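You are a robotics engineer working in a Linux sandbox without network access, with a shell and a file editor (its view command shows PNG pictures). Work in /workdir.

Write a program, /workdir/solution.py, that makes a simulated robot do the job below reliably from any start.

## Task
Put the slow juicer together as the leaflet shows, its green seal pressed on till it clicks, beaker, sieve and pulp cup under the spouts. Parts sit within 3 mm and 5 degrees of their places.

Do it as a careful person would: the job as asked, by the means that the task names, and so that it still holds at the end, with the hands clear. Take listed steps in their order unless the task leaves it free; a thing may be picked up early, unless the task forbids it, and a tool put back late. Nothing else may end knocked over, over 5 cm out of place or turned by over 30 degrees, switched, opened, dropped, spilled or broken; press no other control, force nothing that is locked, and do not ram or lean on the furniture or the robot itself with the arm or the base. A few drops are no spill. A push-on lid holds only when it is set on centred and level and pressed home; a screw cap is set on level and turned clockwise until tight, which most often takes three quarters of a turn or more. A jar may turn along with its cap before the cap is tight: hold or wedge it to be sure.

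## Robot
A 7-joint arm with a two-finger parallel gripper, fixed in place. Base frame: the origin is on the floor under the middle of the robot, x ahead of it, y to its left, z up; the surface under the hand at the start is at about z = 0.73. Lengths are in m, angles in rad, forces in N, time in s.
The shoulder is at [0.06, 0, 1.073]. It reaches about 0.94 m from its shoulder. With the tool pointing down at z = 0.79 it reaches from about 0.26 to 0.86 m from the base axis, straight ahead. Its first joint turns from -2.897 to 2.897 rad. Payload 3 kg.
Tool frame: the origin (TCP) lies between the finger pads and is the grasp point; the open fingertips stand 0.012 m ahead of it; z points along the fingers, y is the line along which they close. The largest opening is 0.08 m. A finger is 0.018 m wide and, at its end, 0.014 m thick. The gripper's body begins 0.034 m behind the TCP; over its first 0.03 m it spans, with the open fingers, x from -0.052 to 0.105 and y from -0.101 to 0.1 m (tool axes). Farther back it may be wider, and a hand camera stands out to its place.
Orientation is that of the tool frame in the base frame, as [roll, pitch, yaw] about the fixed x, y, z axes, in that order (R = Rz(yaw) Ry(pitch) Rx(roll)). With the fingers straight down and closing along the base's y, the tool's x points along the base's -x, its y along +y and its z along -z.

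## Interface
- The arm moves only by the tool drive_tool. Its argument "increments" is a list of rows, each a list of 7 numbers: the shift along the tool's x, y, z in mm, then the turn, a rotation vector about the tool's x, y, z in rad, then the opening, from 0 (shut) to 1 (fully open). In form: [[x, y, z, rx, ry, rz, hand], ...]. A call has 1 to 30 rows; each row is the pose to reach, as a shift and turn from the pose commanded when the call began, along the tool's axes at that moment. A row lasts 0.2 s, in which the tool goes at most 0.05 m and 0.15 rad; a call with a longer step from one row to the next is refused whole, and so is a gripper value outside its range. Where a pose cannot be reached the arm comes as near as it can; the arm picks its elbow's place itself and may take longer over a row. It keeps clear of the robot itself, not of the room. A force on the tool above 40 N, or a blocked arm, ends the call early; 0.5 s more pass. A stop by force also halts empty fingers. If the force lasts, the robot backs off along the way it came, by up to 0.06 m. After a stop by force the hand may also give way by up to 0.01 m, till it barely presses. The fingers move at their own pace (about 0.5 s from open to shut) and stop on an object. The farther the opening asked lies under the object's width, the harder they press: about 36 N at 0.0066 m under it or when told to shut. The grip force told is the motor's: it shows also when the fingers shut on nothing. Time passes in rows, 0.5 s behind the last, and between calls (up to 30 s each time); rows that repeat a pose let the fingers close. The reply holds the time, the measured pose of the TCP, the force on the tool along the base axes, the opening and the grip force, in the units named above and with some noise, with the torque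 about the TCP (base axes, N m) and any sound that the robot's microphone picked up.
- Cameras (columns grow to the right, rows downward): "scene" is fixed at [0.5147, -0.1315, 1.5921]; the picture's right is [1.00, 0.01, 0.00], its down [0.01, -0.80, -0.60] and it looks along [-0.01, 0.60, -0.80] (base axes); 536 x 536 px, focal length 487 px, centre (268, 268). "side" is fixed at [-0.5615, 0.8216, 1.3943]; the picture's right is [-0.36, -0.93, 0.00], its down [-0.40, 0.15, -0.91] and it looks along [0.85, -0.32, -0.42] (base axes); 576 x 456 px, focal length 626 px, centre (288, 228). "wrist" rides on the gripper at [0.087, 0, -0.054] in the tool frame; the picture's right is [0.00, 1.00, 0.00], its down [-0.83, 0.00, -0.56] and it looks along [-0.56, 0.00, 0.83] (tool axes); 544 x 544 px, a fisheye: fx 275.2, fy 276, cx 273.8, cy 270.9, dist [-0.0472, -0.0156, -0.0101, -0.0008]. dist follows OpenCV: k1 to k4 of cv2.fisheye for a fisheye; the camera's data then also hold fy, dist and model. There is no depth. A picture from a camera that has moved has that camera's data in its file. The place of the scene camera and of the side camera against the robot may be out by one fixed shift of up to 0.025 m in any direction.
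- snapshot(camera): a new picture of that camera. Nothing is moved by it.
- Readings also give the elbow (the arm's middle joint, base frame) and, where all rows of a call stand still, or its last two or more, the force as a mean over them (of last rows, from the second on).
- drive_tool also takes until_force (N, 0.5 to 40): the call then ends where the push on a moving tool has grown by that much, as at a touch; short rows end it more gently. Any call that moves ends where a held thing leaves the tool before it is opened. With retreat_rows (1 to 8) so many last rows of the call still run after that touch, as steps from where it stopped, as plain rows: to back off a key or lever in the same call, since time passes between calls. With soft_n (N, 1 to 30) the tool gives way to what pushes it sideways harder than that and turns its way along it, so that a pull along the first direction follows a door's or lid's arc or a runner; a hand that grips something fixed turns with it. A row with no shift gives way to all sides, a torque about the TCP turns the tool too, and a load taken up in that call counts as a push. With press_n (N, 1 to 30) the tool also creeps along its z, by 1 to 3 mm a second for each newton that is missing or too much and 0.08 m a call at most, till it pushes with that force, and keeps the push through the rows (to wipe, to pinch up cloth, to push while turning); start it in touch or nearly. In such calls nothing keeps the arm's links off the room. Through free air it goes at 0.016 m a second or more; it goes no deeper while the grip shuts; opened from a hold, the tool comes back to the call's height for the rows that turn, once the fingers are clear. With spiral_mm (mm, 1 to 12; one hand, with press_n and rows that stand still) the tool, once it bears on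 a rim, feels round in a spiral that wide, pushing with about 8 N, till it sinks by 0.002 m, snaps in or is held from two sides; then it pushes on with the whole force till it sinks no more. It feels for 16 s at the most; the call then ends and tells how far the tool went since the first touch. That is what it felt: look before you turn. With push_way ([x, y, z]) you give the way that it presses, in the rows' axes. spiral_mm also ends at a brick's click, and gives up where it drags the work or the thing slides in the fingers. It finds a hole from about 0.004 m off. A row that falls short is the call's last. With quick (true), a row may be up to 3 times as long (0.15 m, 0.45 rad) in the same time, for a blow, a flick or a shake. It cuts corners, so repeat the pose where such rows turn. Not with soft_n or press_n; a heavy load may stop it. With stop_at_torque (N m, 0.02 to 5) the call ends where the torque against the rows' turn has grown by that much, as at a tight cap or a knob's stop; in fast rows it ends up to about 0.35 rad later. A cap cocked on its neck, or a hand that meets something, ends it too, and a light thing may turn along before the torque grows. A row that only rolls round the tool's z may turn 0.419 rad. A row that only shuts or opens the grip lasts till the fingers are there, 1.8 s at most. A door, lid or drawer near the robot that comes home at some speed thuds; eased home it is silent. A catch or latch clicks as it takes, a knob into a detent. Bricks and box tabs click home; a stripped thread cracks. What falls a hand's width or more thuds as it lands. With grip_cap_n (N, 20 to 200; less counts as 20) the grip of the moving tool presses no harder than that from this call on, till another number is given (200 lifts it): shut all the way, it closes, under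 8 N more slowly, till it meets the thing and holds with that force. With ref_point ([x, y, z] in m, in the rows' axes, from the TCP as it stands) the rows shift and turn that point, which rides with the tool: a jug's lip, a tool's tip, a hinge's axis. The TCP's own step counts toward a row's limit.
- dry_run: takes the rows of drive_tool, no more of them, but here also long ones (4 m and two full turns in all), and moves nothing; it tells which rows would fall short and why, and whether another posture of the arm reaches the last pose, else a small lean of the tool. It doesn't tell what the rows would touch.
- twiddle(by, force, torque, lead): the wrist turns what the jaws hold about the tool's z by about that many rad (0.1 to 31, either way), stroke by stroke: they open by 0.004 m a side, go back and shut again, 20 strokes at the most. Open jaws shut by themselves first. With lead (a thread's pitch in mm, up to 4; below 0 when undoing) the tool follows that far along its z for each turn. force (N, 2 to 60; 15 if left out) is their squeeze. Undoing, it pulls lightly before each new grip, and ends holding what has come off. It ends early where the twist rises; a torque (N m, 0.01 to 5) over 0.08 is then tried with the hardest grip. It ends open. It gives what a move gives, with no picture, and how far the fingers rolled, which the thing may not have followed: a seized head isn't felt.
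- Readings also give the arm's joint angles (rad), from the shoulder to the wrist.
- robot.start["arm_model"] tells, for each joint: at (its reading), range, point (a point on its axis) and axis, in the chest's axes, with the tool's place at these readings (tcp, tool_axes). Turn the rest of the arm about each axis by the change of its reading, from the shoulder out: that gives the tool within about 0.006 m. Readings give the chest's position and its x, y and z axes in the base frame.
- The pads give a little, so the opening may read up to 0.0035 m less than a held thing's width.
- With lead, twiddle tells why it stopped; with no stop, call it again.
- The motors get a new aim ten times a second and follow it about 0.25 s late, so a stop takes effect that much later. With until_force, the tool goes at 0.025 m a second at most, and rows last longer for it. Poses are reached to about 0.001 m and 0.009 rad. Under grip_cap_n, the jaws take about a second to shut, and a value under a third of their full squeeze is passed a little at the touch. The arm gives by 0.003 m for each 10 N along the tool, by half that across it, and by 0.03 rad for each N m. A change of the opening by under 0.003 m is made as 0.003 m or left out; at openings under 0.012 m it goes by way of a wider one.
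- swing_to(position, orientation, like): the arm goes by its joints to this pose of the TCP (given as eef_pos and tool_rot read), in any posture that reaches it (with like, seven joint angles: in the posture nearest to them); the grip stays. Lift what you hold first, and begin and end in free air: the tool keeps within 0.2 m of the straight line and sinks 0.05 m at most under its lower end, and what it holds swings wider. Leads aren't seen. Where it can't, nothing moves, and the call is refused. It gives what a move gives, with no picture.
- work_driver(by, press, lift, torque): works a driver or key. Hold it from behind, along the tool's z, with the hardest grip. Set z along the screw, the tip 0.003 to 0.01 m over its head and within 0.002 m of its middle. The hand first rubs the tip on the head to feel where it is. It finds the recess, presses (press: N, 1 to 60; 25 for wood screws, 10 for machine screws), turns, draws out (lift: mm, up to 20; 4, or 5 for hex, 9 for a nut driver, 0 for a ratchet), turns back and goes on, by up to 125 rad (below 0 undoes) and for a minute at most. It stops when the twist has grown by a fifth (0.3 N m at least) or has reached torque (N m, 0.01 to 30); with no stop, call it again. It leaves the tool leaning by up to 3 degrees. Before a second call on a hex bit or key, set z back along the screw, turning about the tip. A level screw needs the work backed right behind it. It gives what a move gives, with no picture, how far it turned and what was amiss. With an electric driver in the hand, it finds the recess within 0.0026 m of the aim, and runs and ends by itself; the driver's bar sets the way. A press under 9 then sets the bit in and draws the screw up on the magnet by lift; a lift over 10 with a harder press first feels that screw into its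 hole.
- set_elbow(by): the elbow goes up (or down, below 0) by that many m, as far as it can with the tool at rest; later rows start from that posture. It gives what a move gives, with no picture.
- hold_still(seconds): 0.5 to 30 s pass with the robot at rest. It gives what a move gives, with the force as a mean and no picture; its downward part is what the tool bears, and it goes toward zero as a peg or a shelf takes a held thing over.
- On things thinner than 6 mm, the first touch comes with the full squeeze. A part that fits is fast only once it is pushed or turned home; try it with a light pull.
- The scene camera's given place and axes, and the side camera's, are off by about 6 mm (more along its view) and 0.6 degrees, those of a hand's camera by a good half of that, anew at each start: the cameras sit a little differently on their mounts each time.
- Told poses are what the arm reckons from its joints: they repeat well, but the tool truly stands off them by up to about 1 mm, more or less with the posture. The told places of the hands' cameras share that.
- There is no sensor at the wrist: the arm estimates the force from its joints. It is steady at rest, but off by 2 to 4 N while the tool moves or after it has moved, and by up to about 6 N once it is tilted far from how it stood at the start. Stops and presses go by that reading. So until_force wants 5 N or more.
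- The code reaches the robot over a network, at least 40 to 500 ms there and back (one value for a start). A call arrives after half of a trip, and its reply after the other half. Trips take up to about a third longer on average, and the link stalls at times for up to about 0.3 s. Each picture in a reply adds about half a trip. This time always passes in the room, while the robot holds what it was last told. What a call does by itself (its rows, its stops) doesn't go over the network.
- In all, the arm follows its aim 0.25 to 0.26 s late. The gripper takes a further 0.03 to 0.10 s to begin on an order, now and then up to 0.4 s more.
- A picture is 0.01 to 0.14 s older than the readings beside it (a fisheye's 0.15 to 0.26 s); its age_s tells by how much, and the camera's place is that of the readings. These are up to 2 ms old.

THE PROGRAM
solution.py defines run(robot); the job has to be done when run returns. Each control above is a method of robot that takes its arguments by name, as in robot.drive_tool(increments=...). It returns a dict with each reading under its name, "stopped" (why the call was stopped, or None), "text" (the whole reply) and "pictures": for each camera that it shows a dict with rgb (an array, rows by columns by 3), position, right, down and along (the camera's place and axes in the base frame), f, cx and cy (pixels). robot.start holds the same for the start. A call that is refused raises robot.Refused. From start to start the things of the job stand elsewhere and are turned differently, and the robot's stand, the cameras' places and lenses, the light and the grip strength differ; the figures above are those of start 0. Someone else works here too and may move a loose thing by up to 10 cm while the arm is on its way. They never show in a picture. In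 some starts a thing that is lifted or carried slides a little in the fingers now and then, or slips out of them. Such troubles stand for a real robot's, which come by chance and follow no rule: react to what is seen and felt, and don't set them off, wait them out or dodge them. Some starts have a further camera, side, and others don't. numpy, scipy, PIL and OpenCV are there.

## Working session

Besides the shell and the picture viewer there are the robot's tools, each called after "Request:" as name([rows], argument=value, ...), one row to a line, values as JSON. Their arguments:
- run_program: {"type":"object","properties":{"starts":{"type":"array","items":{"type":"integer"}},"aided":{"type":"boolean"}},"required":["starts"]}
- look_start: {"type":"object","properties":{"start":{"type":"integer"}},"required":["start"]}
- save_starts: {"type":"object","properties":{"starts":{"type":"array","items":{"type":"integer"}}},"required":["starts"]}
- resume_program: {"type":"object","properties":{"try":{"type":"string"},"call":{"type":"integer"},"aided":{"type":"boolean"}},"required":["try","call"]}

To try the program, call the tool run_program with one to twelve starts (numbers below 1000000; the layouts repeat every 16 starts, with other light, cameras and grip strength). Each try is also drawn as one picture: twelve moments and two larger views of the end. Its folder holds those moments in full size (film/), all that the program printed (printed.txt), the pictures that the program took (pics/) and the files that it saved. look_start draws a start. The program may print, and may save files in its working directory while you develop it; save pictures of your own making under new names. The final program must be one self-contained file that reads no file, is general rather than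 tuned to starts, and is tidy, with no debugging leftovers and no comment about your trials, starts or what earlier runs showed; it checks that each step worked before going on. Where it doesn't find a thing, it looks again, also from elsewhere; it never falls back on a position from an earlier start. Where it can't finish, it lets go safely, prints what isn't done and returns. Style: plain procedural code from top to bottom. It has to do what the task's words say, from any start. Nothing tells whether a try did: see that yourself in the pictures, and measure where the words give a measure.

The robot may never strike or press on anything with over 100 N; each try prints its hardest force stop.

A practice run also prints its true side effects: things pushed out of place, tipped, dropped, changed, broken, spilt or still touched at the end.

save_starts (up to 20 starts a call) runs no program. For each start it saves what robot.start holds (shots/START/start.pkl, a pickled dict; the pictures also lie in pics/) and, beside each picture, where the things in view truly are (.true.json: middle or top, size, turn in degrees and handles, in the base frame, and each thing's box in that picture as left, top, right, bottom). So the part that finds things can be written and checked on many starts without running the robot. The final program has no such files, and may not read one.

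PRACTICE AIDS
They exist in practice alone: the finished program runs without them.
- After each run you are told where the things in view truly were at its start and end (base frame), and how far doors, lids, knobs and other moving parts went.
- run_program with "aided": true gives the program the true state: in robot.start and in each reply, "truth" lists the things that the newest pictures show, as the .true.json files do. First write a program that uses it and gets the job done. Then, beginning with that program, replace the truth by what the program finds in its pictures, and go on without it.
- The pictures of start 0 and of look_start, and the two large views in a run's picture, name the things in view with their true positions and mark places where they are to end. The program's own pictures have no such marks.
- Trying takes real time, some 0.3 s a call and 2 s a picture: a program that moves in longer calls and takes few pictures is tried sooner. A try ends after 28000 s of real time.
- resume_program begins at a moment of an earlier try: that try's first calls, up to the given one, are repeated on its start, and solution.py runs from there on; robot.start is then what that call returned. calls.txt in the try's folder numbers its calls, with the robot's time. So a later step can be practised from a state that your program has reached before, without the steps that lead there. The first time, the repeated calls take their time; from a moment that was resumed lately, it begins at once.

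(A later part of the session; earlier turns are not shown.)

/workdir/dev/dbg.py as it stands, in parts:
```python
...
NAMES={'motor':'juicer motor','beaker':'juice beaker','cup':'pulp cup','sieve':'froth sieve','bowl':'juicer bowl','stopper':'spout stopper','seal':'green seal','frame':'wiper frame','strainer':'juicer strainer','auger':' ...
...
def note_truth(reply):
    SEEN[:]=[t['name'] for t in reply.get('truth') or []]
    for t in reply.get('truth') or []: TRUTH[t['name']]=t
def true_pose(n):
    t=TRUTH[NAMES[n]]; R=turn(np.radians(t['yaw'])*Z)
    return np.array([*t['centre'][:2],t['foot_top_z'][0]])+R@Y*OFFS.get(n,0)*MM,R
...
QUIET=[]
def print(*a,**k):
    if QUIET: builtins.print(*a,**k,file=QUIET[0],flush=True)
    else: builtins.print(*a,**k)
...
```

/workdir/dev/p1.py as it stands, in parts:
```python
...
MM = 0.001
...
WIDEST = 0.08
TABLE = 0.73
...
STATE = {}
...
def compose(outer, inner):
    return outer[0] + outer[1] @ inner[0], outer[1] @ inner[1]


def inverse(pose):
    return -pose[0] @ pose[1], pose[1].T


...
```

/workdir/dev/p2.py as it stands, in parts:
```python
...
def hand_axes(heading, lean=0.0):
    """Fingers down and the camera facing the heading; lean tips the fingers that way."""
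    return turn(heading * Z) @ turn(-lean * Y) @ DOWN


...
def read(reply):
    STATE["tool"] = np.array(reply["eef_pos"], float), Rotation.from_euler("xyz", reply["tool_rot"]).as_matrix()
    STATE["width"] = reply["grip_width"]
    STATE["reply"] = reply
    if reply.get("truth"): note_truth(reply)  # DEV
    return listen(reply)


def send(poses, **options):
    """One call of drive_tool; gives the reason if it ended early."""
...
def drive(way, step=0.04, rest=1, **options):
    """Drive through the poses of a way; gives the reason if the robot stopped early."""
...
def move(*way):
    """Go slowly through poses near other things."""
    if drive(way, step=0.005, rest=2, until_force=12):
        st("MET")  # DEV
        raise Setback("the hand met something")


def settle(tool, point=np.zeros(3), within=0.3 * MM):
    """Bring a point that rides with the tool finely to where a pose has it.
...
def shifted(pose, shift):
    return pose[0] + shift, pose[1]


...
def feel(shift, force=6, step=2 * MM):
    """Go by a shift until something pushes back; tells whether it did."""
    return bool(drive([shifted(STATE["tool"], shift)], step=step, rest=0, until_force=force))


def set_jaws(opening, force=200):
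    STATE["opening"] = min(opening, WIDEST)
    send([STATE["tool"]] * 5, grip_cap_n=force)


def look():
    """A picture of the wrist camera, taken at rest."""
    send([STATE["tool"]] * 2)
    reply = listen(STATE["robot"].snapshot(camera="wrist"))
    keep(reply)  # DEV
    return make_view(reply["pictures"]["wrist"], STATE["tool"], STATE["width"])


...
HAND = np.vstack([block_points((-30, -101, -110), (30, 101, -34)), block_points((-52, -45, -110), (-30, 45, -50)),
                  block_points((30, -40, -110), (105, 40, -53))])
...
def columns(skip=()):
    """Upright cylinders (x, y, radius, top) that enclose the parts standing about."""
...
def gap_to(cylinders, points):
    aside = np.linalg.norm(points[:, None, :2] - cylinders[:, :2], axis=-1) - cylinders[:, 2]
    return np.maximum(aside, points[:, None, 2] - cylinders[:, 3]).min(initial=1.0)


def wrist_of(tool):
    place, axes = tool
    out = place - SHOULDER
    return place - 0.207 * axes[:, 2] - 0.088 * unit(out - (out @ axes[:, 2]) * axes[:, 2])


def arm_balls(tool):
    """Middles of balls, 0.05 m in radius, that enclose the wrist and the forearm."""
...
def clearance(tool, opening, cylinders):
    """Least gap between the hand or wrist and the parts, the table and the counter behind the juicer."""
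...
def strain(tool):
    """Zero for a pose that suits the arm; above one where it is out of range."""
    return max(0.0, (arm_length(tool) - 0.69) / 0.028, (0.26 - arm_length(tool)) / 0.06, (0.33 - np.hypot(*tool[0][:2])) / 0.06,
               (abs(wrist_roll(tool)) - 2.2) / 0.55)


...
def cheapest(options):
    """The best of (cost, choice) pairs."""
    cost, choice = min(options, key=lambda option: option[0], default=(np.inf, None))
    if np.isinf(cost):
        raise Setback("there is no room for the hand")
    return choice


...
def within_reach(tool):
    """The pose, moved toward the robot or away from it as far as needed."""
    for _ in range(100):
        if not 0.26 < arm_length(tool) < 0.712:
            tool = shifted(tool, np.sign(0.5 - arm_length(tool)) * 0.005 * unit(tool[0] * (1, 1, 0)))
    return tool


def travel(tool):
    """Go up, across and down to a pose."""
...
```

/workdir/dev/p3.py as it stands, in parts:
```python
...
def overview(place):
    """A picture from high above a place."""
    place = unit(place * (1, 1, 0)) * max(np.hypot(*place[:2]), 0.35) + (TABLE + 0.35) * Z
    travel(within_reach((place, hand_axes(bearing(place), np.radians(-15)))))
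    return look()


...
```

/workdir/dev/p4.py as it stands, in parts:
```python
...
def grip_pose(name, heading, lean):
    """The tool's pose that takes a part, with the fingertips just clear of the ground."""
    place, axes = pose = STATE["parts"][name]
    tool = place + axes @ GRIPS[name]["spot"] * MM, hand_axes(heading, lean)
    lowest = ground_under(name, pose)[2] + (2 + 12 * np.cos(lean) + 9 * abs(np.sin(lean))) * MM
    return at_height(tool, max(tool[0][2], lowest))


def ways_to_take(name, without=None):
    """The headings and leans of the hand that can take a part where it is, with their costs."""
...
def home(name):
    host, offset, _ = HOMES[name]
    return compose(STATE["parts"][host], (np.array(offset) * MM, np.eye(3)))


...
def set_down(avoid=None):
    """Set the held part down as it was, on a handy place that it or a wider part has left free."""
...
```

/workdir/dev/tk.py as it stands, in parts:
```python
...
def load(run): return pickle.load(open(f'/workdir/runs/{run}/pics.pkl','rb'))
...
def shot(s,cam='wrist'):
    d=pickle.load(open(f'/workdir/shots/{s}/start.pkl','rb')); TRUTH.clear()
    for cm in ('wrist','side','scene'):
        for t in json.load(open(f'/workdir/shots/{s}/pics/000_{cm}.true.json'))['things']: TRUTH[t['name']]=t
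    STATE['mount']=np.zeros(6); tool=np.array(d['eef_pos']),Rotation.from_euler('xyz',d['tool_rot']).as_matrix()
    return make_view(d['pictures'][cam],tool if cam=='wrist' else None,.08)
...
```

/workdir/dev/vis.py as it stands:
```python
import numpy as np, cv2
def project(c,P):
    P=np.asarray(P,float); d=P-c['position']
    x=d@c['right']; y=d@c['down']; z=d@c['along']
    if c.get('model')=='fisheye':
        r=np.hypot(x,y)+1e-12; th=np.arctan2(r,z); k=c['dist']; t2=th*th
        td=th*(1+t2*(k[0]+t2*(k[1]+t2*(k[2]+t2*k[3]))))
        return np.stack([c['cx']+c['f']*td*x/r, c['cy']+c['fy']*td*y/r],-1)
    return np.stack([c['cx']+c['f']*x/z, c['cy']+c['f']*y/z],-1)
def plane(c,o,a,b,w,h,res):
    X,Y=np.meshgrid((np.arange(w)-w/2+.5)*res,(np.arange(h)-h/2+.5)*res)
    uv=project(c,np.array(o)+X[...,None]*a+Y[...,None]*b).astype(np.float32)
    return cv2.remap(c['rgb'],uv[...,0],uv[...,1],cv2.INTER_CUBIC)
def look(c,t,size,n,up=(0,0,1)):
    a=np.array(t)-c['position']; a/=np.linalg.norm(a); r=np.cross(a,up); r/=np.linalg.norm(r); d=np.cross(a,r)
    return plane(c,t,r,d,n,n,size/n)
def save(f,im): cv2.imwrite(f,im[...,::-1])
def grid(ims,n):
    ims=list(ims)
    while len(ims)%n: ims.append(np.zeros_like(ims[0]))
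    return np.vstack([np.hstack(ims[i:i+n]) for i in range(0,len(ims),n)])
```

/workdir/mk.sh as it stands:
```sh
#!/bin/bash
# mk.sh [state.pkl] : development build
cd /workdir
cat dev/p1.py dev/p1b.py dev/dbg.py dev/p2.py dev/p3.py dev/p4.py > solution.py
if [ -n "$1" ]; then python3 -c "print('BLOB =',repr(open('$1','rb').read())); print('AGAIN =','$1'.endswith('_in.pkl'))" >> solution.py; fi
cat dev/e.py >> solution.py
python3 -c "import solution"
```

```bash
cd /workdir; for s in 32 37 34 39 46 43 44; do grep -h "^   grip .*moved" runs/053_start$s/log.txt | python3 -c "
import sys,re
o=[]
for l in sys.stdin:
    m=re.search(r'moved \[(.*?)\] \[(.*?)\]',l); a=[float(x) for x in m[1].split()]; b=[float(x) for x in m[2].split()]
    if max(map(abs,a))>1.8 or max(map(abs,b))>2.5: o.append(l.split()[1]+str(a)+str(b)+' '+re.sub(' +',' ',l.split('true')[-1].strip()))
print($s,*o,sep='\n  ')
"; done; cat > /tmp/t25.py <<'E'
exec(open('/workdir/dev/tk.py').read())
for run in ('053_start44','048_start40','053_start40','053_start32','053_start43','053_start37','053_start34','053_start39','053_start46'):
    last={}
    for k,c in enumerate(load(run)):
        for t in c['truth'] or []:
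            if t['name'] in NAMES.values():
                p=np.array(t['centre']); l=last.get(t['name'])
                if l and np.linalg.norm(p-l[0])>.02 and abs(p[2]-l[0][2])<.006 and t['foot_top_z'][0]<.736: print(run,t['name'],'moved',((p-l[0])*1000).round(),'between',l[1:],'and',k,c['name'],c['tool'][0].round(2),'was at',l[0])
                last[t['name']]=(p,k,c['name'],c['tool'][0].round(2))
E
python3 /tmp/t25.py | cut -c1-220; grep -B3 -A6 "stop 520" runs/053_start43/log.txt | grep -v truth | sed 's/  */ /g' | cut -c1-170; grep -B3 -A3 "SHORT" runs/053_start44/log.txt | grep -v truth | sed 's/  */ /g' | cut -c1-170
```

```text
32
  stopper[-3.1, -1.2, 1.3][0.5, -1.1, 1.7] [-21. 0.7 15.7] tilt 1
37
  seal[-0.6, 0.1, 1.6][-0.2, -3.0, 0.0] [ 0.5 -0.5 15.1] tilt 0
  auger[-0.4, 0.1, 5.5][-0.1, 1.1, -0.0] [-0.1 -0.3 77.8] tilt 0
34
  auger[-2.3, 0.3, -0.5][-0.2, -1.8, -0.0] [-1.3 0.1 73.3] tilt 0
39
46
  auger[-2.0, -1.4, -0.5][0.8, -1.3, 0.0] [-0.3 0.4 73.8] tilt 0
43
  stopper[-2.9, -0.1, 1.7][0.0, 0.4, 0.1] [-16. -0.2 17.6] tilt 0
44
053_start44 juicer motor moved [64. 57.  0.] between (0, 'first', array([0.56, 0.33, 1.08])) and 1 calibrate [0.54 0.33 0.94] was at [0.53 0.32 0.81]
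053_start44 green seal moved [-344. -161.    4.] between (47, 'take seal', array([0.59, 0.61, 0.8 ])) and 48 take seal [0.25 0.45 0.8 ] was at [0.59 0.61 0.73]
048_start40 froth sieve moved [-65. -46.   0.] between (23, 'locate sieve', array([0.71, 0.27, 1.08])) and 24 take sieve [0.78 0.29 0.81] was at [0.78 0.29 0.75]
053_start32 green seal moved [-381. -121.    4.] between (36, 'take seal', array([0.56, 0.64, 0.8 ])) and 37 take seal [0.18 0.52 0.8 ] was at [0.56 0.64 0.73]
053_start43 juicer strainer moved [-179.  -56.    0.] between (43, 'take strainer', array([0.43, 0.65, 0.85])) and 44 locate seal [0.44 0.59 1.08] was at [0.43 0.65 0.77]
053_start34 green seal moved [-233. -237.    4.] between (40, 'take seal', array([0.34, 0.76, 0.8 ])) and 41 take seal [0.11 0.52 0.8 ] was at [0.34 0.76 0.73]
053_start39 green seal moved [-310. -196.    4.] between (40, 'take seal', array([0.56, 0.72, 0.8 ])) and 41 take seal [0.25 0.52 0.8 ] was at [0.56 0.71 0.73]
 press -1.0@5 -1.1@8 -1.2@12 -0.8@16 -0.9@20 -0.9@23 -0.9@28
 stopper [ 2.4 -1.2 0.1] lean [-6. -1.2] 0.88
 stop 520.0 stopped in row 2: the force on the tool passed its limit at 42 N (the readings are from after the stop); the commanded pose is now the measured one [0.463, 0.
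 press -0.2@4 -0.6@8 -0.8@12 -0.9@16 -0.9@18 -0.9@23 -1.0@27 -0.6@5
 stopper [2.2 0.8 0. ] lean [-6.1 -1.8] 0.9
MARK stopper 531.2
 take strainer [40. 0.] err [0.1 0.4 0.1] [(0.83, 0.77)]
 gripped strainer t 558.4 p [0.4287, 0.6466, 0.7989] F [-1.5, 0.4, 1.2] w 0.0503 0.0
 grip stopper [ 1.7 -0.7 24.8] moved [-0.7 -1. 0.8] [ 0.8 -0.2 -0.4] [0.6, 0.24, 0.17] true [ 1.1 0.1 24.1] tilt 0
 down stopper [0. 0.] 0.0: high by 7.0 t 471.6 p [0.5282, 0.3987, 0.9106] F [-0.7, 0.4, 0.6] w 0.017 30.8
 press -1.3@1 -2.0@4 -2.3@7 -5.6@8 -6.4@10 -7.5@12 -8.4@12 -9.2@14
SHORT [0.5275 0.3969 0.9542] [0.526 0.3988 0.962 ] time: 488.5
eef_pos: [0.5275, 0.3969, 0.9542]
tool_rot: [3.124, 0.073, -2.941]
contact_force: [-0.6, -0.3, -0.8]
```

```bash
cd /workdir; cat > dev/e.py <<'E'


def run(robot):
    STATE.update(robot=robot,opening=WIDEST); read(robot.start)
    def alltrue():
        for n in NAMES:
            if NAMES[n] in TRUTH: STATE['parts'][n]=true_pose(n)
    def watch():
        note_truth(robot.snapshot(camera='wrist')); tool=STATE['tool']
        return f"{((true_pose('seal')[0]-tool[0])@tool[1]*1000)[2]:.0f}/{TRUTH['green seal']['tilt']}({STATE['reply']['grip_force']})"
    alltrue(); overview(STATE['parts']['motor'][0]); look(); alltrue(); overview(STATE['parts']['seal'][0]); alltrue()
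    STATE['room']=STATE['parts']['motor']
    heading,lean=cheapest(ways_to_take('seal')); STATE['opening']=.044
    tool=grip_pose('seal',heading,lean); travel(within_reach(shifted(tool,.05*Z))); watch(); alltrue(); tool=grip_pose('seal',heading,lean); move(shifted(tool,.025*Z),tool); set_jaws(.028,30)
    pose=STATE['parts'].pop('seal'); STATE.update(held='seal',stance=pose,grip=compose(inverse(STATE['tool']),pose),vacated=[(.05,np.array([.30,.27,.73]))])
    move(within_reach(shifted(tool,.03*Z))); set_down(); watch()
    for width,z in ((28,14.6),(28,14.6),(31,14.6),(24,14.6),(28,12.6),(31,12.6),(24,12.6),(18,12.6)):
        p=true_pose('seal')[0]; tool=(p+z*MM*Z,hand_axes(np.pi/4)); STATE['opening']=.044
        settle(shifted(tool,.025*Z),within=.5*MM); move(tool); set_jaws(width*MM,30); o=[watch()]
        move(shifted(tool,.03*Z)); o.append(watch())
        drive([shifted(tool,.10*Z)]); o.append(watch())
        drive([shifted(tool,.03*Z)]); o.append(watch())
        send([STATE['tool']]*25); o.append(watch())
        print(width,z,STATE['width'],*o)
        move(shifted(tool,.008*Z)); feel(-.008*Z); set_jaws(.044); move(shifted(tool,.03*Z)); watch()
E
./mk.sh
```

```text
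(no output)
```

Request:
run_program(starts=[32,44], aided=true)

```text
start 32: the program crashed; ended at 218 s after 114 calls; force stops 1, the hardest at 40 N; side effects: none; picture: runs/054_start32/film.png
truly, at the start (base frame, m): juicer motor middle [0.463, 0.392, 0.812], turned -45.0 degrees; juicer bowl middle [0.182, 0.521, 0.774], turned -45.0 degrees; wiper frame middle [0.243, 0.641, 0.762], turned -45.0 degrees; juicer strainer middle [0.358, 0.576, 0.765], turned -45.0 degrees; auger middle [0.617, 0.08, 0.771], turned -28.0 degrees; chute lid middle [0.535, 0.159, 0.781], turned -45.0 degrees; fruit pusher middle [0.778, 0.212, 0.773], turned -45.0 degrees; spout stopper middle [0.17, 0.372, 0.739], turned -41.0 degrees; juice beaker middle [0.603, 0.26, 0.775], turned -45.0 degrees; pulp cup middle [0.674, 0.175, 0.775], turned -45.0 degrees; froth sieve middle [0.738, 0.286, 0.747], turned -118.0 degrees; green seal middle [0.559, 0.64, 0.734], turned -107.0 degrees; left draining tray middle [0.26, 0.568, 0.736], turned -45.0 degrees
truly, at the end (base frame, m): juicer motor middle [0.463, 0.392, 0.812], turned -45.0 degrees; juicer bowl middle [0.182, 0.521, 0.774], turned -45.0 degrees; wiper frame middle [0.243, 0.641, 0.762], turned -45.0 degrees; juicer strainer middle [0.358, 0.576, 0.765], turned -45.0 degrees; auger middle [0.617, 0.08, 0.771], turned -28.0 degrees; chute lid middle [0.535, 0.159, 0.781], turned -45.0 degrees; fruit pusher middle [0.778, 0.212, 0.773], turned -45.0 degrees; spout stopper middle [0.17, 0.372, 0.739], turned -41.0 degrees; juice beaker middle [0.603, 0.26, 0.775], turned -45.0 degrees; pulp cup middle [0.674, 0.175, 0.775], turned -45.0 degrees; froth sieve middle [0.738, 0.286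, 0.747], turned -118.0 degrees; green seal middle [0.304, 0.266, 0.734], turned -90.0 degrees; left draining tray middle [0.26, 0.568, 0.736], turned -45.0 degrees; right draining tray middle [0.639, 0.189, 0.736], turned -45.0 degrees
truly, parts that move: coffee mill crank turns from 0 (shut) to 360 (open) degrees: -0 at the start, -0 to -0 on the way, -0 at the end; coffee mill drawer slides from 0 (shut) to 70 (open) mm: -0 at the start, -0 to -0 on the way, -0 at the end
   set down seal high by -0.9 t 51.6 p [0.2995, 0.2695, 0.7446] F [-1.4, -0.8, -0.3] w 0.0285 2.0
28 14.6 0.027 15/0(2.0) 16/1(1.7) 15/0(1.6) 16/0(1.9) 16/0(1.7)
28 14.6 0.0263 15/0(2.0) 15/0(2.1) 15/0(2.2) 15/0(2.0) 15/0(1.6)
31 14.6 0.0314 15/0(0.5) 20/0(1.4) 19/0(1.4) 20/0(2.1) 20/0(1.8)
24 14.6 0.0248 15/0(2.8) 15/0(3.0) 15/0(2.2) 15/0(2.8) 15/0(2.5)
28 12.6 0.0278 13/0(2.4) 18/0(3.4) 113/1(0.1) 43/0(0.1) 43/0(0.0)
      stop 217.8 stopped in row 8: the force on the tool passed its limit at 40 N (the readings are from after the stop); the commanded pose is now the measured one [0.3036, 0.2665, 0.7425] [-2.4, -0.4, -0.9]
   MET t 217.8 p [0.3036, 0.2665, 0.7425] F [-2.4, -0.4, -0.9] w 0.044 0.1
Traceback (most recent call last):
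  File "solution.py", line 1346, in run
    settle(shifted(tool,.025*Z),within=.5*MM); move(tool); set_jaws(width*MM,30); o=[watch()]
                                               ~~~~^^^^^^
  File "solution.py", line 611, in move
    raise Setback("the hand met something")
<run_path>.Setback: the hand met something

start 44: the program crashed; ended at 57 s after 26 calls; force stops 0; side effects: sj motor is still touched; picture: runs/054_start44/film.png
truly, at the start (base frame, m): juicer motor middle [0.534, 0.321, 0.812], turned -45.0 degrees; juicer bowl middle [0.253, 0.45, 0.774], turned -45.0 degrees; wiper frame middle [0.313, 0.571, 0.762], turned -45.0 degrees; juicer strainer middle [0.429, 0.505, 0.765], turned -45.0 degrees; auger middle [0.687, -0.015, 0.771], turned -45.0 degrees; chute lid middle [0.606, 0.088, 0.781], turned -45.0 degrees; fruit pusher middle [0.849, 0.115, 0.773], turned 31.0 degrees; spout stopper middle [0.378, 0.407, 0.745], turned -45.0 degrees; juice beaker middle [0.674, 0.189, 0.775], turned -45.0 degrees; pulp cup middle [0.745, 0.104, 0.775], turned -45.0 degrees; froth sieve middle [0.778, 0.222, 0.747], turned -45.0 degrees; green seal middle [0.59, 0.612, 0.734], turned -143.0 degrees
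truly, at the end (base frame, m): juicer motor middle [0.534, 0.322, 0.812], turned -46.0 degrees; juicer bowl middle [0.253, 0.45, 0.774], turned -45.0 degrees; wiper frame middle [0.313, 0.571, 0.762], turned -45.0 degrees; juicer strainer middle [0.429, 0.505, 0.765], turned -45.0 degrees; auger middle [0.687, -0.015, 0.771], turned -45.0 degrees; chute lid middle [0.606, 0.088, 0.781], turned -45.0 degrees; fruit pusher middle [0.849, 0.115, 0.773], turned 31.0 degrees; spout stopper middle [0.378, 0.407, 0.745], turned -45.0 degrees; juice beaker middle [0.674, 0.189, 0.775], turned -45.0 degrees; pulp cup middle [0.745, 0.104, 0.775], turned -45.0 degrees; froth sieve middle [0.778, 0.222, 0.747], turned -45.0 degrees; green seal middle [0.587, 0.61, 0.734], turned -144.0 degrees; left draining tray middle [0.33, 0.497, 0.736], turned -45.0 degrees; teapot lid middle [0.319, 0.583, 0.458], turned -45.0 degrees; right draining tray middle [0.709, 0.118, 0.736], turned -45.0 degrees; tea infuser middle [0.38, 0.645, 0.468], turned -45.0 degrees
truly, parts that move: coffee mill drawer slides from 0 (shut) to 70 (open) mm: -0 at the start, -0 to -0 on the way, -0 at the end
   set down seal high by 6.3 t 43.0 p [0.3005, 0.2699, 0.7522] F [-1.4, 0.6, -0.5] w 0.028 0.1
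   MET t 56.6 p [0.4065, 0.3931, 0.7997] F [-2.8, 1.4, 2.5] w 0.044 0.1
Traceback (most recent call last):
  File "solution.py", line 1346, in run
    settle(shifted(tool,.025*Z),within=.5*MM); move(tool); set_jaws(width*MM,30); o=[watch()]
    ~~~~~~^^^^^^^^^^^^^^^^^^^^^^^^^^^^^^^^^^^
  File "solution.py", line 619, in settle
    move(shifted(tool, back), tool)
    ~~~~^^^^^^^^^^^^^^^^^^^^^^^^^^^
  File "solution.py", line 611, in move
    raise Setback("the hand met something")
<run_path>.Setback: the hand met something
```

```bash
cd /workdir; cat > dev/e.py <<'E'


def run(robot):
    STATE.update(robot=robot,opening=WIDEST); read(robot.start); QUIET.append(open('log.txt','w'))
    def alltrue():
        for n in NAMES:
            if NAMES[n] in TRUTH: STATE['parts'][n]=true_pose(n)
    def watch():
        note_truth(robot.snapshot(camera='wrist')); tool=STATE['tool']
        return (tool[0][2]-TRUTH['green seal']['centre'][2])*1000
    alltrue(); overview(STATE['parts']['motor'][0]); look(); alltrue(); overview(STATE['parts']['seal'][0]); alltrue()
    STATE['room']=STATE['parts']['motor']
    heading,lean=cheapest(ways_to_take('seal')); STATE['opening']=.044
    tool=grip_pose('seal',heading,lean); travel(within_reach(shifted(tool,.05*Z))); watch(); res={}
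    try:
      for k in range(8):
        for width in (28,24,20,14):
            alltrue(); tool=grip_pose('seal',heading,lean); STATE['opening']=.044
            move(shifted(tool,.025*Z),tool); set_jaws(width*MM,30); a=(STATE['tool'][0][2]-.7345)*1000; f=STATE['reply']['grip_force']; w=STATE['width']
            move(shifted(tool,.03*Z)); drive([within_reach(shifted(tool,.08*Z))]); drive([shifted(tool,.03*Z)]); b=watch()
            res.setdefault(width,[]).append(f"{b-a:.0f}({w*1000:.0f},{f:.0f})")
            drive([shifted(tool,.006*Z)],step=.005); set_jaws(.044); drive([shifted(tool,.03*Z)],step=.01); watch()
    except Setback as e: builtins.print(e)
    for w in res: builtins.print(w,*res[w])
E
./mk.sh
```

```text
(no output)
```

Request:
run_program(starts=[32,44], aided=true)

```text
start 32: the program ran to its end; ended at 173 s after 97 calls; force stops 0; side effects: sj seal is still touched; picture: runs/055_start32/film.png
truly, at the start (base frame, m): juicer motor middle [0.463, 0.392, 0.812], turned -45.0 degrees; juicer bowl middle [0.182, 0.521, 0.774], turned -45.0 degrees; wiper frame middle [0.243, 0.641, 0.762], turned -45.0 degrees; juicer strainer middle [0.358, 0.576, 0.765], turned -45.0 degrees; auger middle [0.617, 0.08, 0.771], turned -28.0 degrees; chute lid middle [0.535, 0.159, 0.781], turned -45.0 degrees; fruit pusher middle [0.778, 0.212, 0.773], turned -45.0 degrees; spout stopper middle [0.17, 0.372, 0.739], turned -41.0 degrees; juice beaker middle [0.603, 0.26, 0.775], turned -45.0 degrees; pulp cup middle [0.674, 0.175, 0.775], turned -45.0 degrees; froth sieve middle [0.738, 0.286, 0.747], turned -118.0 degrees; green seal middle [0.559, 0.64, 0.734], turned -107.0 degrees; left draining tray middle [0.26,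 0.568, 0.736], turned -45.0 degrees
truly, at the end (base frame, m): juicer motor middle [0.463, 0.392, 0.812], turned -45.0 degrees; juicer bowl middle [0.182, 0.521, 0.774], turned -45.0 degrees; wiper frame middle [0.243, 0.641, 0.762], turned -45.0 degrees; juicer strainer middle [0.358, 0.576, 0.765], turned -45.0 degrees; auger middle [0.617, 0.08, 0.771], turned -28.0 degrees; chute lid middle [0.535, 0.159, 0.781], turned -45.0 degrees; fruit pusher middle [0.778, 0.212, 0.773], turned -45.0 degrees; spout stopper middle [0.17, 0.372, 0.739], turned -41.0 degrees; juice beaker middle [0.603, 0.26, 0.775], turned -45.0 degrees; pulp cup middle [0.674, 0.175, 0.775], turned -45.0 degrees; froth sieve middle [0.738, 0.286, 0.747], turned -118.0 degrees; green seal middle [0.562, 0.64, 0.758], turned -99.0 degrees; left draining tray middle [0.26, 0.568, 0.736], turned -45.0 degrees; juicer leaflet middle [0.8, 0.694, 1.033], turned -45.0 degrees; coffee mill middle [0.615, 0.926, 0.982], turned 45.0 degrees; cover board middle [0.798, 0.39, 0.607], turned -45.0 degrees
truly, parts that move: coffee mill crank turns from 0 (shut) to 360 (open) degrees: -0 at the start, -0 to -0 on the way, -0 at the end
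the hand met something
28 0(28,1) 1(27,2)
24 -0(23,4) 0(24,3)
20 0(22,6) -0(21,5)
14 0(17,16) -0(17,15)

start 44: the program ran to its end; ended at 183 s after 116 calls; force stops 0; side effects: sj seal is still touched; picture: runs/055_start44/film.png
truly, at the start (base frame, m): juicer motor middle [0.534, 0.321, 0.812], turned -45.0 degrees; juicer bowl middle [0.253, 0.45, 0.774], turned -45.0 degrees; wiper frame middle [0.313, 0.571, 0.762], turned -45.0 degrees; juicer strainer middle [0.429, 0.505, 0.765], turned -45.0 degrees; auger middle [0.687, -0.015, 0.771], turned -45.0 degrees; chute lid middle [0.606, 0.088, 0.781], turned -45.0 degrees; fruit pusher middle [0.849, 0.115, 0.773], turned 31.0 degrees; spout stopper middle [0.378, 0.407, 0.745], turned -45.0 degrees; juice beaker middle [0.674, 0.189, 0.775], turned -45.0 degrees; pulp cup middle [0.745, 0.104, 0.775], turned -45.0 degrees; froth sieve middle [0.778, 0.222, 0.747], turned -45.0 degrees; green seal middle [0.59, 0.612, 0.734], turned -143.0 degrees
truly, at the end (base frame, m): juicer motor middle [0.534, 0.321, 0.812], turned -45.0 degrees; juicer bowl middle [0.253, 0.45, 0.774], turned -45.0 degrees; wiper frame middle [0.313, 0.571, 0.762], turned -45.0 degrees; juicer strainer middle [0.429, 0.505, 0.765], turned -45.0 degrees; auger middle [0.687, -0.015, 0.771], turned -45.0 degrees; chute lid middle [0.606, 0.088, 0.781], turned -45.0 degrees; fruit pusher middle [0.849, 0.115, 0.773], turned 31.0 degrees; spout stopper middle [0.378, 0.407, 0.745], turned -45.0 degrees; juice beaker middle [0.674, 0.189, 0.775], turned -45.0 degrees; pulp cup middle [0.745, 0.104, 0.775], turned -45.0 degrees; froth sieve middle [0.778, 0.222, 0.747], turned -45.0 degrees;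 green seal middle [0.591, 0.612, 0.737], turned -145.0 degrees; left draining tray middle [0.33, 0.497, 0.736], turned -45.0 degrees; coffee mill drawer middle [0.705, 0.837, 0.944], slid to -0.0 (shut 0.0, open 0.07); coffee mill middle [0.686, 0.856, 0.982], turned 45.0 degrees; wooden tea tray middle [0.458, 0.617, 0.447], turned -45.0 degrees
truly, parts that move: coffee mill drawer slides from 0 (shut) to 70 (open) mm: -0 at the start, -0 to -0 on the way, -0 at the end
the hand met something
28 0(28,1) 4(27,1) 30(28,2)
24 -0(23,4) 1(23,3) 0(24,2)
20 -0(21,5) 1(21,5)
14 0(17,14) 4(17,14)
```

```bash
cd /workdir; cat runs/055_start32/log.txt runs/055_start44/log.txt | cut -c1-260; tail -3 runs/055_start32/calls.txt; cat > /tmp/t26.py <<'E'
exec(open('/workdir/dev/tk.py').read())
s,t=pickle.load(open('/workdir/runs/053_start43/state_stopper.pkl','rb')); STATE.update(s); TRUTH.update(t)
del STATE['parts']['strainer']
o=[]
for h in np.radians(np.arange(0,360,5)):
    for l in np.radians(np.arange(-60,41,5)):
        tool=grip_pose('seal',h,l)
        if strain(tool)<=1.3:
            g={n:clearance(tool,.044,columns(skip=[m for m in STATE['parts'] if m!=n])) for n in STATE['parts'] if n!='seal'}
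            w=min(g,key=g.get); o.append((round(g[w]*1000,1),w,round(np.degrees(h)),round(np.degrees(l)),round(strain(tool),2)))
o.sort(reverse=True); print([x for x in o if x[4]<=1][:8]); print(o[:4]); print(STATE['parts']['seal'][0], STATE['parts']['motor'][0])
E
python3 /tmp/t26.py | sed 's/np.float64//g'
```

```text
      stop 135.7 stopped in row 4: the held thing left the tool; the commanded pose is now the measured one [0.5619, 0.6393, 0.7468] [-1.0, -1.1, 2.1]
      stop 172.6 stopped in row 6: the held thing left the tool; the commanded pose is now the measured one [0.5623, 0.6411, 0.7715] [-1.1, -0.3, -0.1]
   MET t 172.6 p [0.5623, 0.6411, 0.7715] F [-1.1, -0.3, -0.1] w 0.0281 1.3
      stop 183.2 stopped in row 1: the held thing left the tool; the commanded pose is now the measured one [0.5903, 0.6116, 0.7495] [-0.5, 1.3, -0.7]
   MET t 183.2 p [0.5903, 0.6116, 0.7495] F [-0.5, 1.3, -0.7] w 0.0211 4.7
95 168.7 s drive_tool
96 170.8 s drive_tool
97 172.6 s drive_tool
[((3.4), 'motor', 205, -45, (0.99)), ((1.4), 'sieve', 215, -40, (0.93)), ((-0.8), 'sieve', 225, -35, (0.99)), ((-1.8), 'sieve', 210, -45, (0.89)), ((-4.4), 'sieve', 230, -35, (0.97)), ((-4.6), 'sieve', 220, -40, (0.88)), ((-5.8), 'sieve', 205, -50, (0.9)), ((-7.1), 'sieve', 235, -35, (0.96))]
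[((12.6), 'sieve', 220, -30, (1.26)), ((9.8), 'motor', 205, -40, (1.12)), ((9.8), 'motor', 200, -40, (1.25)), ((9.3), 'sieve', 215, -35, (1.1))]
[0.55 0.73 0.73] [0.54 0.47 0.73]
```

```bash
cd /workdir; cat > /tmp/t27.py <<'E'
exec(open('/workdir/dev/tk.py').read())
def best(without=()):
    cyl=columns(skip=['seal',*without]); o=[]
    for h in np.radians(np.arange(0,360,5)):
        for l in np.radians(np.arange(-50,31,5)):
            tool=grip_pose('seal',h,l); s=strain(tool)
            if s<=.95: o.append((min(round(clearance(tool,.044,cyl)*1000),20),-abs(round(np.degrees(l))),round(np.degrees(h)),round(np.degrees(l))))
    b=max(o); return f"{b[0]:3d}({b[2]},{b[3]})"
for s in range(16):
    shot(s); STATE['parts']={n:true_pose(n) for n in NAMES if NAMES[n] in TRUTH}; STATE['room']=STATE['parts']['motor']
    a=best()
    for n in ('beaker','cup'): STATE['parts'][n]=home(n)
    b=best(); b2=best(['strainer'])
    for n in ('sieve','bowl','stopper'): STATE['parts'][n]=home(n)
    print(s,len(STATE['parts']),'r',round(np.hypot(*STATE['parts']['seal'][0][:2]),3),'start',a,'cups',b,b2,'late',best(),best(['strainer']))
E
python3 /tmp/t27.py; cat > dev/e.py <<'E'


def run(robot):
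    STATE.update(robot=robot,opening=WIDEST); read(robot.start); QUIET.append(open('log.txt','w'))
    def alltrue():
        for n in NAMES:
            if NAMES[n] in TRUTH: STATE['parts'][n]=true_pose(n)
    def watch():
        note_truth(robot.snapshot(camera='wrist')); tool=STATE['tool']
        return (tool[0][2]-TRUTH['green seal']['centre'][2])*1000
    def go(*way,**k):
        n=0
        while drive(list(way),**k): n+=1; way=way[-1:]
        return n
    alltrue(); overview(STATE['parts']['motor'][0]); look(); alltrue(); overview(STATE['parts']['seal'][0]); alltrue()
    STATE['room']=STATE['parts']['motor']
    heading,lean=cheapest(ways_to_take('seal')); STATE['opening']=.044
    tool=grip_pose('seal',heading,lean); travel(within_reach(shifted(tool,.05*Z))); watch(); res={}
    try:
      for k in range(11):
        for width in (24,21,0):
            alltrue(); tool=grip_pose('seal',heading,lean); STATE['opening']=.044
            move(shifted(tool,.025*Z),tool); set_jaws(width*MM,30); a=(STATE['tool'][0][2]-.7345)*1000; f=STATE['reply']['grip_force']; w=STATE['width']
            n=go(shifted(tool,.03*Z),step=.005)+go(within_reach(shifted(tool,.08*Z)))+go(shifted(tool,.02*Z)); b=watch(); x=''
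            if width==0:
                for o in (20,24): set_jaws(o*MM,30)
                x=f">{watch()-a:.0f}"
            res.setdefault(width,[]).append(f"{b-a:.0f}{'!'*n}{x}({f:.0f})")
            go(shifted(tool,.005*Z),step=.005); set_jaws(.044); go(shifted(tool,.03*Z),step=.01); watch()
    except Setback as e: builtins.print(e)
    for w in res: builtins.print(w,*res[w])
E
./mk.sh
```

```text
0 12 r 0.85 start  20(65,10) cups  20(65,10)  20(65,10) late  11(180,-30)  12(180,-35)
1 12 r 0.818 start  11(75,0) cups  11(75,0)  11(85,0) late  11(75,0)  11(85,0)
2 12 r 0.829 start  20(85,5) cups  20(85,5)  20(90,5) late  20(85,5)  20(90,5)
3 12 r 0.867 start  20(240,-15) cups  20(240,-15)  20(250,-15) late  20(240,-15)  20(250,-15)
4 12 r 0.897 start  19(250,-30) cups  19(250,-30)  19(250,-30) late  19(250,-30)  19(250,-30)
5 12 r 0.776 start  20(255,0) cups  20(255,0)  20(355,0) late  20(255,0)  20(355,0)
6 12 r 0.758 start  20(255,0) cups  20(255,0)  20(355,0) late  20(255,0)  20(355,0)
7 12 r 0.908 start  16(250,-35) cups  16(250,-35)  16(250,-35) late  16(240,-35)  16(240,-35)
8 12 r 0.825 start   7(235,-5) cups   7(235,-5)   7(235,-5) late   7(235,-5)   7(235,-5)
9 12 r 0.751 start  20(60,-10) cups  20(60,-10)  20(230,10) late  20(60,-10)  20(230,10)
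10 12 r 0.763 start  20(85,-15) cups  20(85,-15)  20(85,-15) late  20(85,-15)  20(85,-15)
11 12 r 0.912 start  -4(235,-35) cups  -4(235,-35)  -4(240,-35) late  -8(235,-35)   1(215,-40)
12 12 r 0.85 start  20(65,5) cups  20(65,5)  20(65,5) late  20(65,5)  20(65,5)
13 12 r 0.796 start  20(355,0) cups  20(355,0)  20(355,0) late  20(355,0)  20(355,0)
14 12 r 0.769 start  20(60,0) cups  20(60,0)  20(60,0) late  20(60,0)  20(60,0)
15 12 r 0.694 start  20(250,0) cups  20(250,0)  20(350,0) late  20(250,0)  20(350,0)
```

Request:
run_program(starts=[32,44], aided=true)

```text
start 32: the program ran to its end; ended at 644 s after 379 calls; force stops 1, the hardest at 40 N; side effects: none; picture: runs/056_start32/film.png
truly, at the start (base frame, m): juicer motor middle [0.463, 0.392, 0.812], turned -45.0 degrees; juicer bowl middle [0.182, 0.521, 0.774], turned -45.0 degrees; wiper frame middle [0.243, 0.641, 0.762], turned -45.0 degrees; juicer strainer middle [0.358, 0.576, 0.765], turned -45.0 degrees; auger middle [0.617, 0.08, 0.771], turned -28.0 degrees; chute lid middle [0.535, 0.159, 0.781], turned -45.0 degrees; fruit pusher middle [0.778, 0.212, 0.773], turned -45.0 degrees; spout stopper middle [0.17, 0.372, 0.739], turned -41.0 degrees; juice beaker middle [0.603, 0.26, 0.775], turned -45.0 degrees; pulp cup middle [0.674, 0.175, 0.775], turned -45.0 degrees; froth sieve middle [0.738, 0.286, 0.747], turned -118.0 degrees; green seal middle [0.559, 0.64, 0.734], turned -107.0 degrees; left draining tray middle [0.26, 0.568, 0.736], turned -45.0 degrees
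truly, at the end (base frame, m): juicer motor middle [0.463, 0.392, 0.812], turned -45.0 degrees; juicer bowl middle [0.182, 0.521, 0.774], turned -45.0 degrees; wiper frame middle [0.242, 0.641, 0.762], turned -45.0 degrees; juicer strainer middle [0.352, 0.576, 0.765], turned -45.0 degrees; auger middle [0.617, 0.08, 0.771], turned -28.0 degrees; chute lid middle [0.535, 0.159, 0.781], turned -45.0 degrees; fruit pusher middle [0.778, 0.212, 0.773], turned -45.0 degrees; spout stopper middle [0.17, 0.372, 0.739], turned -41.0 degrees; juice beaker middle [0.603, 0.26, 0.775], turned -45.0 degrees; pulp cup middle [0.674, 0.175, 0.775], turned -45.0 degrees; froth sieve middle [0.738, 0.286, 0.747], turned -118.0 degrees; green seal middle [0.505, 0.65, 0.734], turned -99.0 degrees; left draining tray middle [0.259, 0.568, 0.736], turned -45.0 degrees; coffee mill middle [0.615, 0.926, 0.982], turned 45.0 degrees; juicer leaflet middle [0.8, 0.694, 1.033], turned -45.0 degrees; cover board middle [0.798, 0.39, 0.607], turned -45.0 degrees
truly, parts that move: coffee mill crank turns from 0 (shut) to 360 (open) degrees: -0 at the start, -0 to -0 on the way, -0 at the end
24 -1(4) -0(4) -0(5) -0(4) -0(3) -0(4) 0(3) -0(2) -0(4) 0(2) 0(4)
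21 0(3) -1(6) 1(5) -1(5) 0(7) 0(5) -0(5) 0(4) 0!(6) -0(5) 0(6)
0 -1>20(28) -0>20(28) -1>21(28) -0>20(28) 0>20(28) 0>20(28) 0>21(27) -0>21(25) -0>20(28) 0>21(27) 1>20(28)

start 44: the program ran to its end; ended at 566 s after 377 calls; force stops 1, the hardest at 40 N; side effects: none; picture: runs/056_start44/film.png
truly, at the start (base frame, m): juicer motor middle [0.534, 0.321, 0.812], turned -45.0 degrees; juicer bowl middle [0.253, 0.45, 0.774], turned -45.0 degrees; wiper frame middle [0.313, 0.571, 0.762], turned -45.0 degrees; juicer strainer middle [0.429, 0.505, 0.765], turned -45.0 degrees; auger middle [0.687, -0.015, 0.771], turned -45.0 degrees; chute lid middle [0.606, 0.088, 0.781], turned -45.0 degrees; fruit pusher middle [0.849, 0.115, 0.773], turned 31.0 degrees; spout stopper middle [0.378, 0.407, 0.745], turned -45.0 degrees; juice beaker middle [0.674, 0.189, 0.775], turned -45.0 degrees; pulp cup middle [0.745, 0.104, 0.775], turned -45.0 degrees; froth sieve middle [0.778, 0.222, 0.747], turned -45.0 degrees; green seal middle [0.59, 0.612, 0.734], turned -143.0 degrees
truly, at the end (base frame, m): juicer motor middle [0.534, 0.321, 0.812], turned -45.0 degrees; juicer bowl middle [0.253, 0.45, 0.774], turned -45.0 degrees; wiper frame middle [0.313, 0.571, 0.762], turned -45.0 degrees; juicer strainer middle [0.429, 0.505, 0.765], turned -45.0 degrees; auger middle [0.687, -0.015, 0.771], turned -45.0 degrees; chute lid middle [0.606, 0.088, 0.781], turned -45.0 degrees; fruit pusher middle [0.849, 0.115, 0.773], turned 31.0 degrees; spout stopper middle [0.378, 0.407, 0.745], turned -45.0 degrees; juice beaker middle [0.674, 0.189, 0.775], turned -45.0 degrees; pulp cup middle [0.745, 0.104, 0.775], turned -45.0 degrees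; froth sieve middle [0.778, 0.222, 0.747], turned -45.0 degrees; green seal middle [0.594, 0.625, 0.734], turned -146.0 degrees; coffee mill drawer middle [0.705, 0.837, 0.944], slid to -0.0 (shut 0.0, open 0.07); left draining tray middle [0.33, 0.497, 0.736], turned -45.0 degrees; coffee mill middle [0.686, 0.856, 0.982], turned 45.0 degrees; juicer leaflet middle [0.871, 0.623, 1.033], turned -45.0 degrees
truly, parts that move: coffee mill drawer slides from 0 (shut) to 70 (open) mm: -0 at the start, -0 to -0 on the way, -0 at the end
24 -0(2) 1(3) 0(4) 0(3) 0(3) 0(4) -0(3) -0(3) 1(3) -0(3) 1(4)
21 -0(5) 0(4) 0(4) -0(5) -1(6) 0(4) 1(4) -0(5) -0(6) -0(5) 1(5)
0 0>19(31) -0>21(31) 0>21(31) -0>20(31) -0>20(31) 0>21(31) 20!>20(31) 0>20(31) 1>20(31) 0>21(31) -0>20(31)
```

```bash
cd /workdir; cat > /tmp/t27.py <<'E'
exec(open('/workdir/dev/tk.py').read())
shot(11); STATE['parts']={n:true_pose(n) for n in NAMES if NAMES[n] in TRUTH}; P0=dict(STATE['parts'])
for h,l in ((200,-45),(205,-45),(210,-45),(215,-45),(215,-40),(220,-40),(225,-40),(225,-35),(235,-35),(235,-40),(250,-40),(260,-40),(270,-45)):
    STATE['parts']=dict(P0)
    tool=grip_pose('seal',*np.radians([h,l])); body=tool[0]+HAND@tool[1].T
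    def gaps(names):
        o=[]
        for n in names:
            c=columns(skip=[m for m in STATE['parts'] if m!=n]); a=gap_to(c,body)*1000; b=(gap_to(c,arm_balls(tool))-.05)*1000
            if min(a,b)<15: o.append(f"{n}:{'H' if a<b else 'A'}{min(a,b):.0f}")
        return ' '.join(o)
    a=gaps([n for n in P0 if n!='seal'])
    for n in ('beaker','cup','sieve','bowl','stopper'): STATE['parts'][n]=home(n)
    print(h,l,'strain',round(strain(tool),2),'table',round((body[:,2].min()-TABLE)*1000),'| start',a,'| home',gaps(['beaker','sieve','bowl','stopper']),wrist_of(tool).round(3))
E
python3 /tmp/t27.py
```

```text
200 -45 strain 1.11 table 15 | start bowl:A-17 stopper:A3 strainer:A-10 | home sieve:A9 [0.41 0.59 0.86]
205 -45 strain 0.98 table 15 | start bowl:A-11 stopper:A-1 strainer:A-14 | home beaker:A12 sieve:A4 [0.42 0.58 0.86]
210 -45 strain 0.88 table 15 | start bowl:A-6 stopper:A-5 strainer:A-19 | home beaker:A2 sieve:A-2 [0.42 0.58 0.85]
215 -45 strain 0.81 table 15 | start bowl:A-4 stopper:A-7 strainer:A-20 | home beaker:A-6 sieve:A-7 bowl:A14 [0.43 0.57 0.85]
215 -40 strain 0.92 table 22 | start bowl:A-12 strainer:A-15 | home beaker:A2 sieve:A1 [0.43 0.58 0.86]
220 -40 strain 0.87 table 22 | start bowl:A-10 strainer:A-16 | home beaker:A-4 sieve:A-5 bowl:A12 [0.43 0.57 0.86]
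225 -40 strain 0.83 table 22 | start bowl:A-6 strainer:A-18 | home beaker:A-9 sieve:A-10 bowl:A8 stopper:A11 [0.43 0.57 0.85]
225 -35 strain 0.98 table 28 | start bowl:A12 frame:A14 strainer:H3 | home beaker:A-1 sieve:A-2 bowl:A10 stopper:A14 [0.44 0.57 0.87]
235 -35 strain 0.94 table 28 | start strainer:H-4 | home beaker:A-4 sieve:A-8 bowl:A2 stopper:A6 [0.44 0.57 0.87]
235 -40 strain 0.8 table 22 | start bowl:A13 strainer:H-7 | home beaker:A-15 sieve:A-16 bowl:A1 stopper:A5 [0.44 0.56 0.85]
250 -40 strain 0.85 table 22 | start strainer:H-4 | home beaker:A-15 sieve:A-20 bowl:A-8 stopper:A-5 [0.45 0.56 0.85]
260 -40 strain 1.14 table 22 | start motor:A12 strainer:H-13 | home beaker:A-7 sieve:A-17 bowl:A-18 stopper:A-14 [0.46 0.56 0.86]
270 -45 strain 1.46 table 15 | start motor:A-10 strainer:H-19 | home beaker:A-8 sieve:A-18 bowl:A-31 stopper:A-27 [0.47 0.55 0.86]
```

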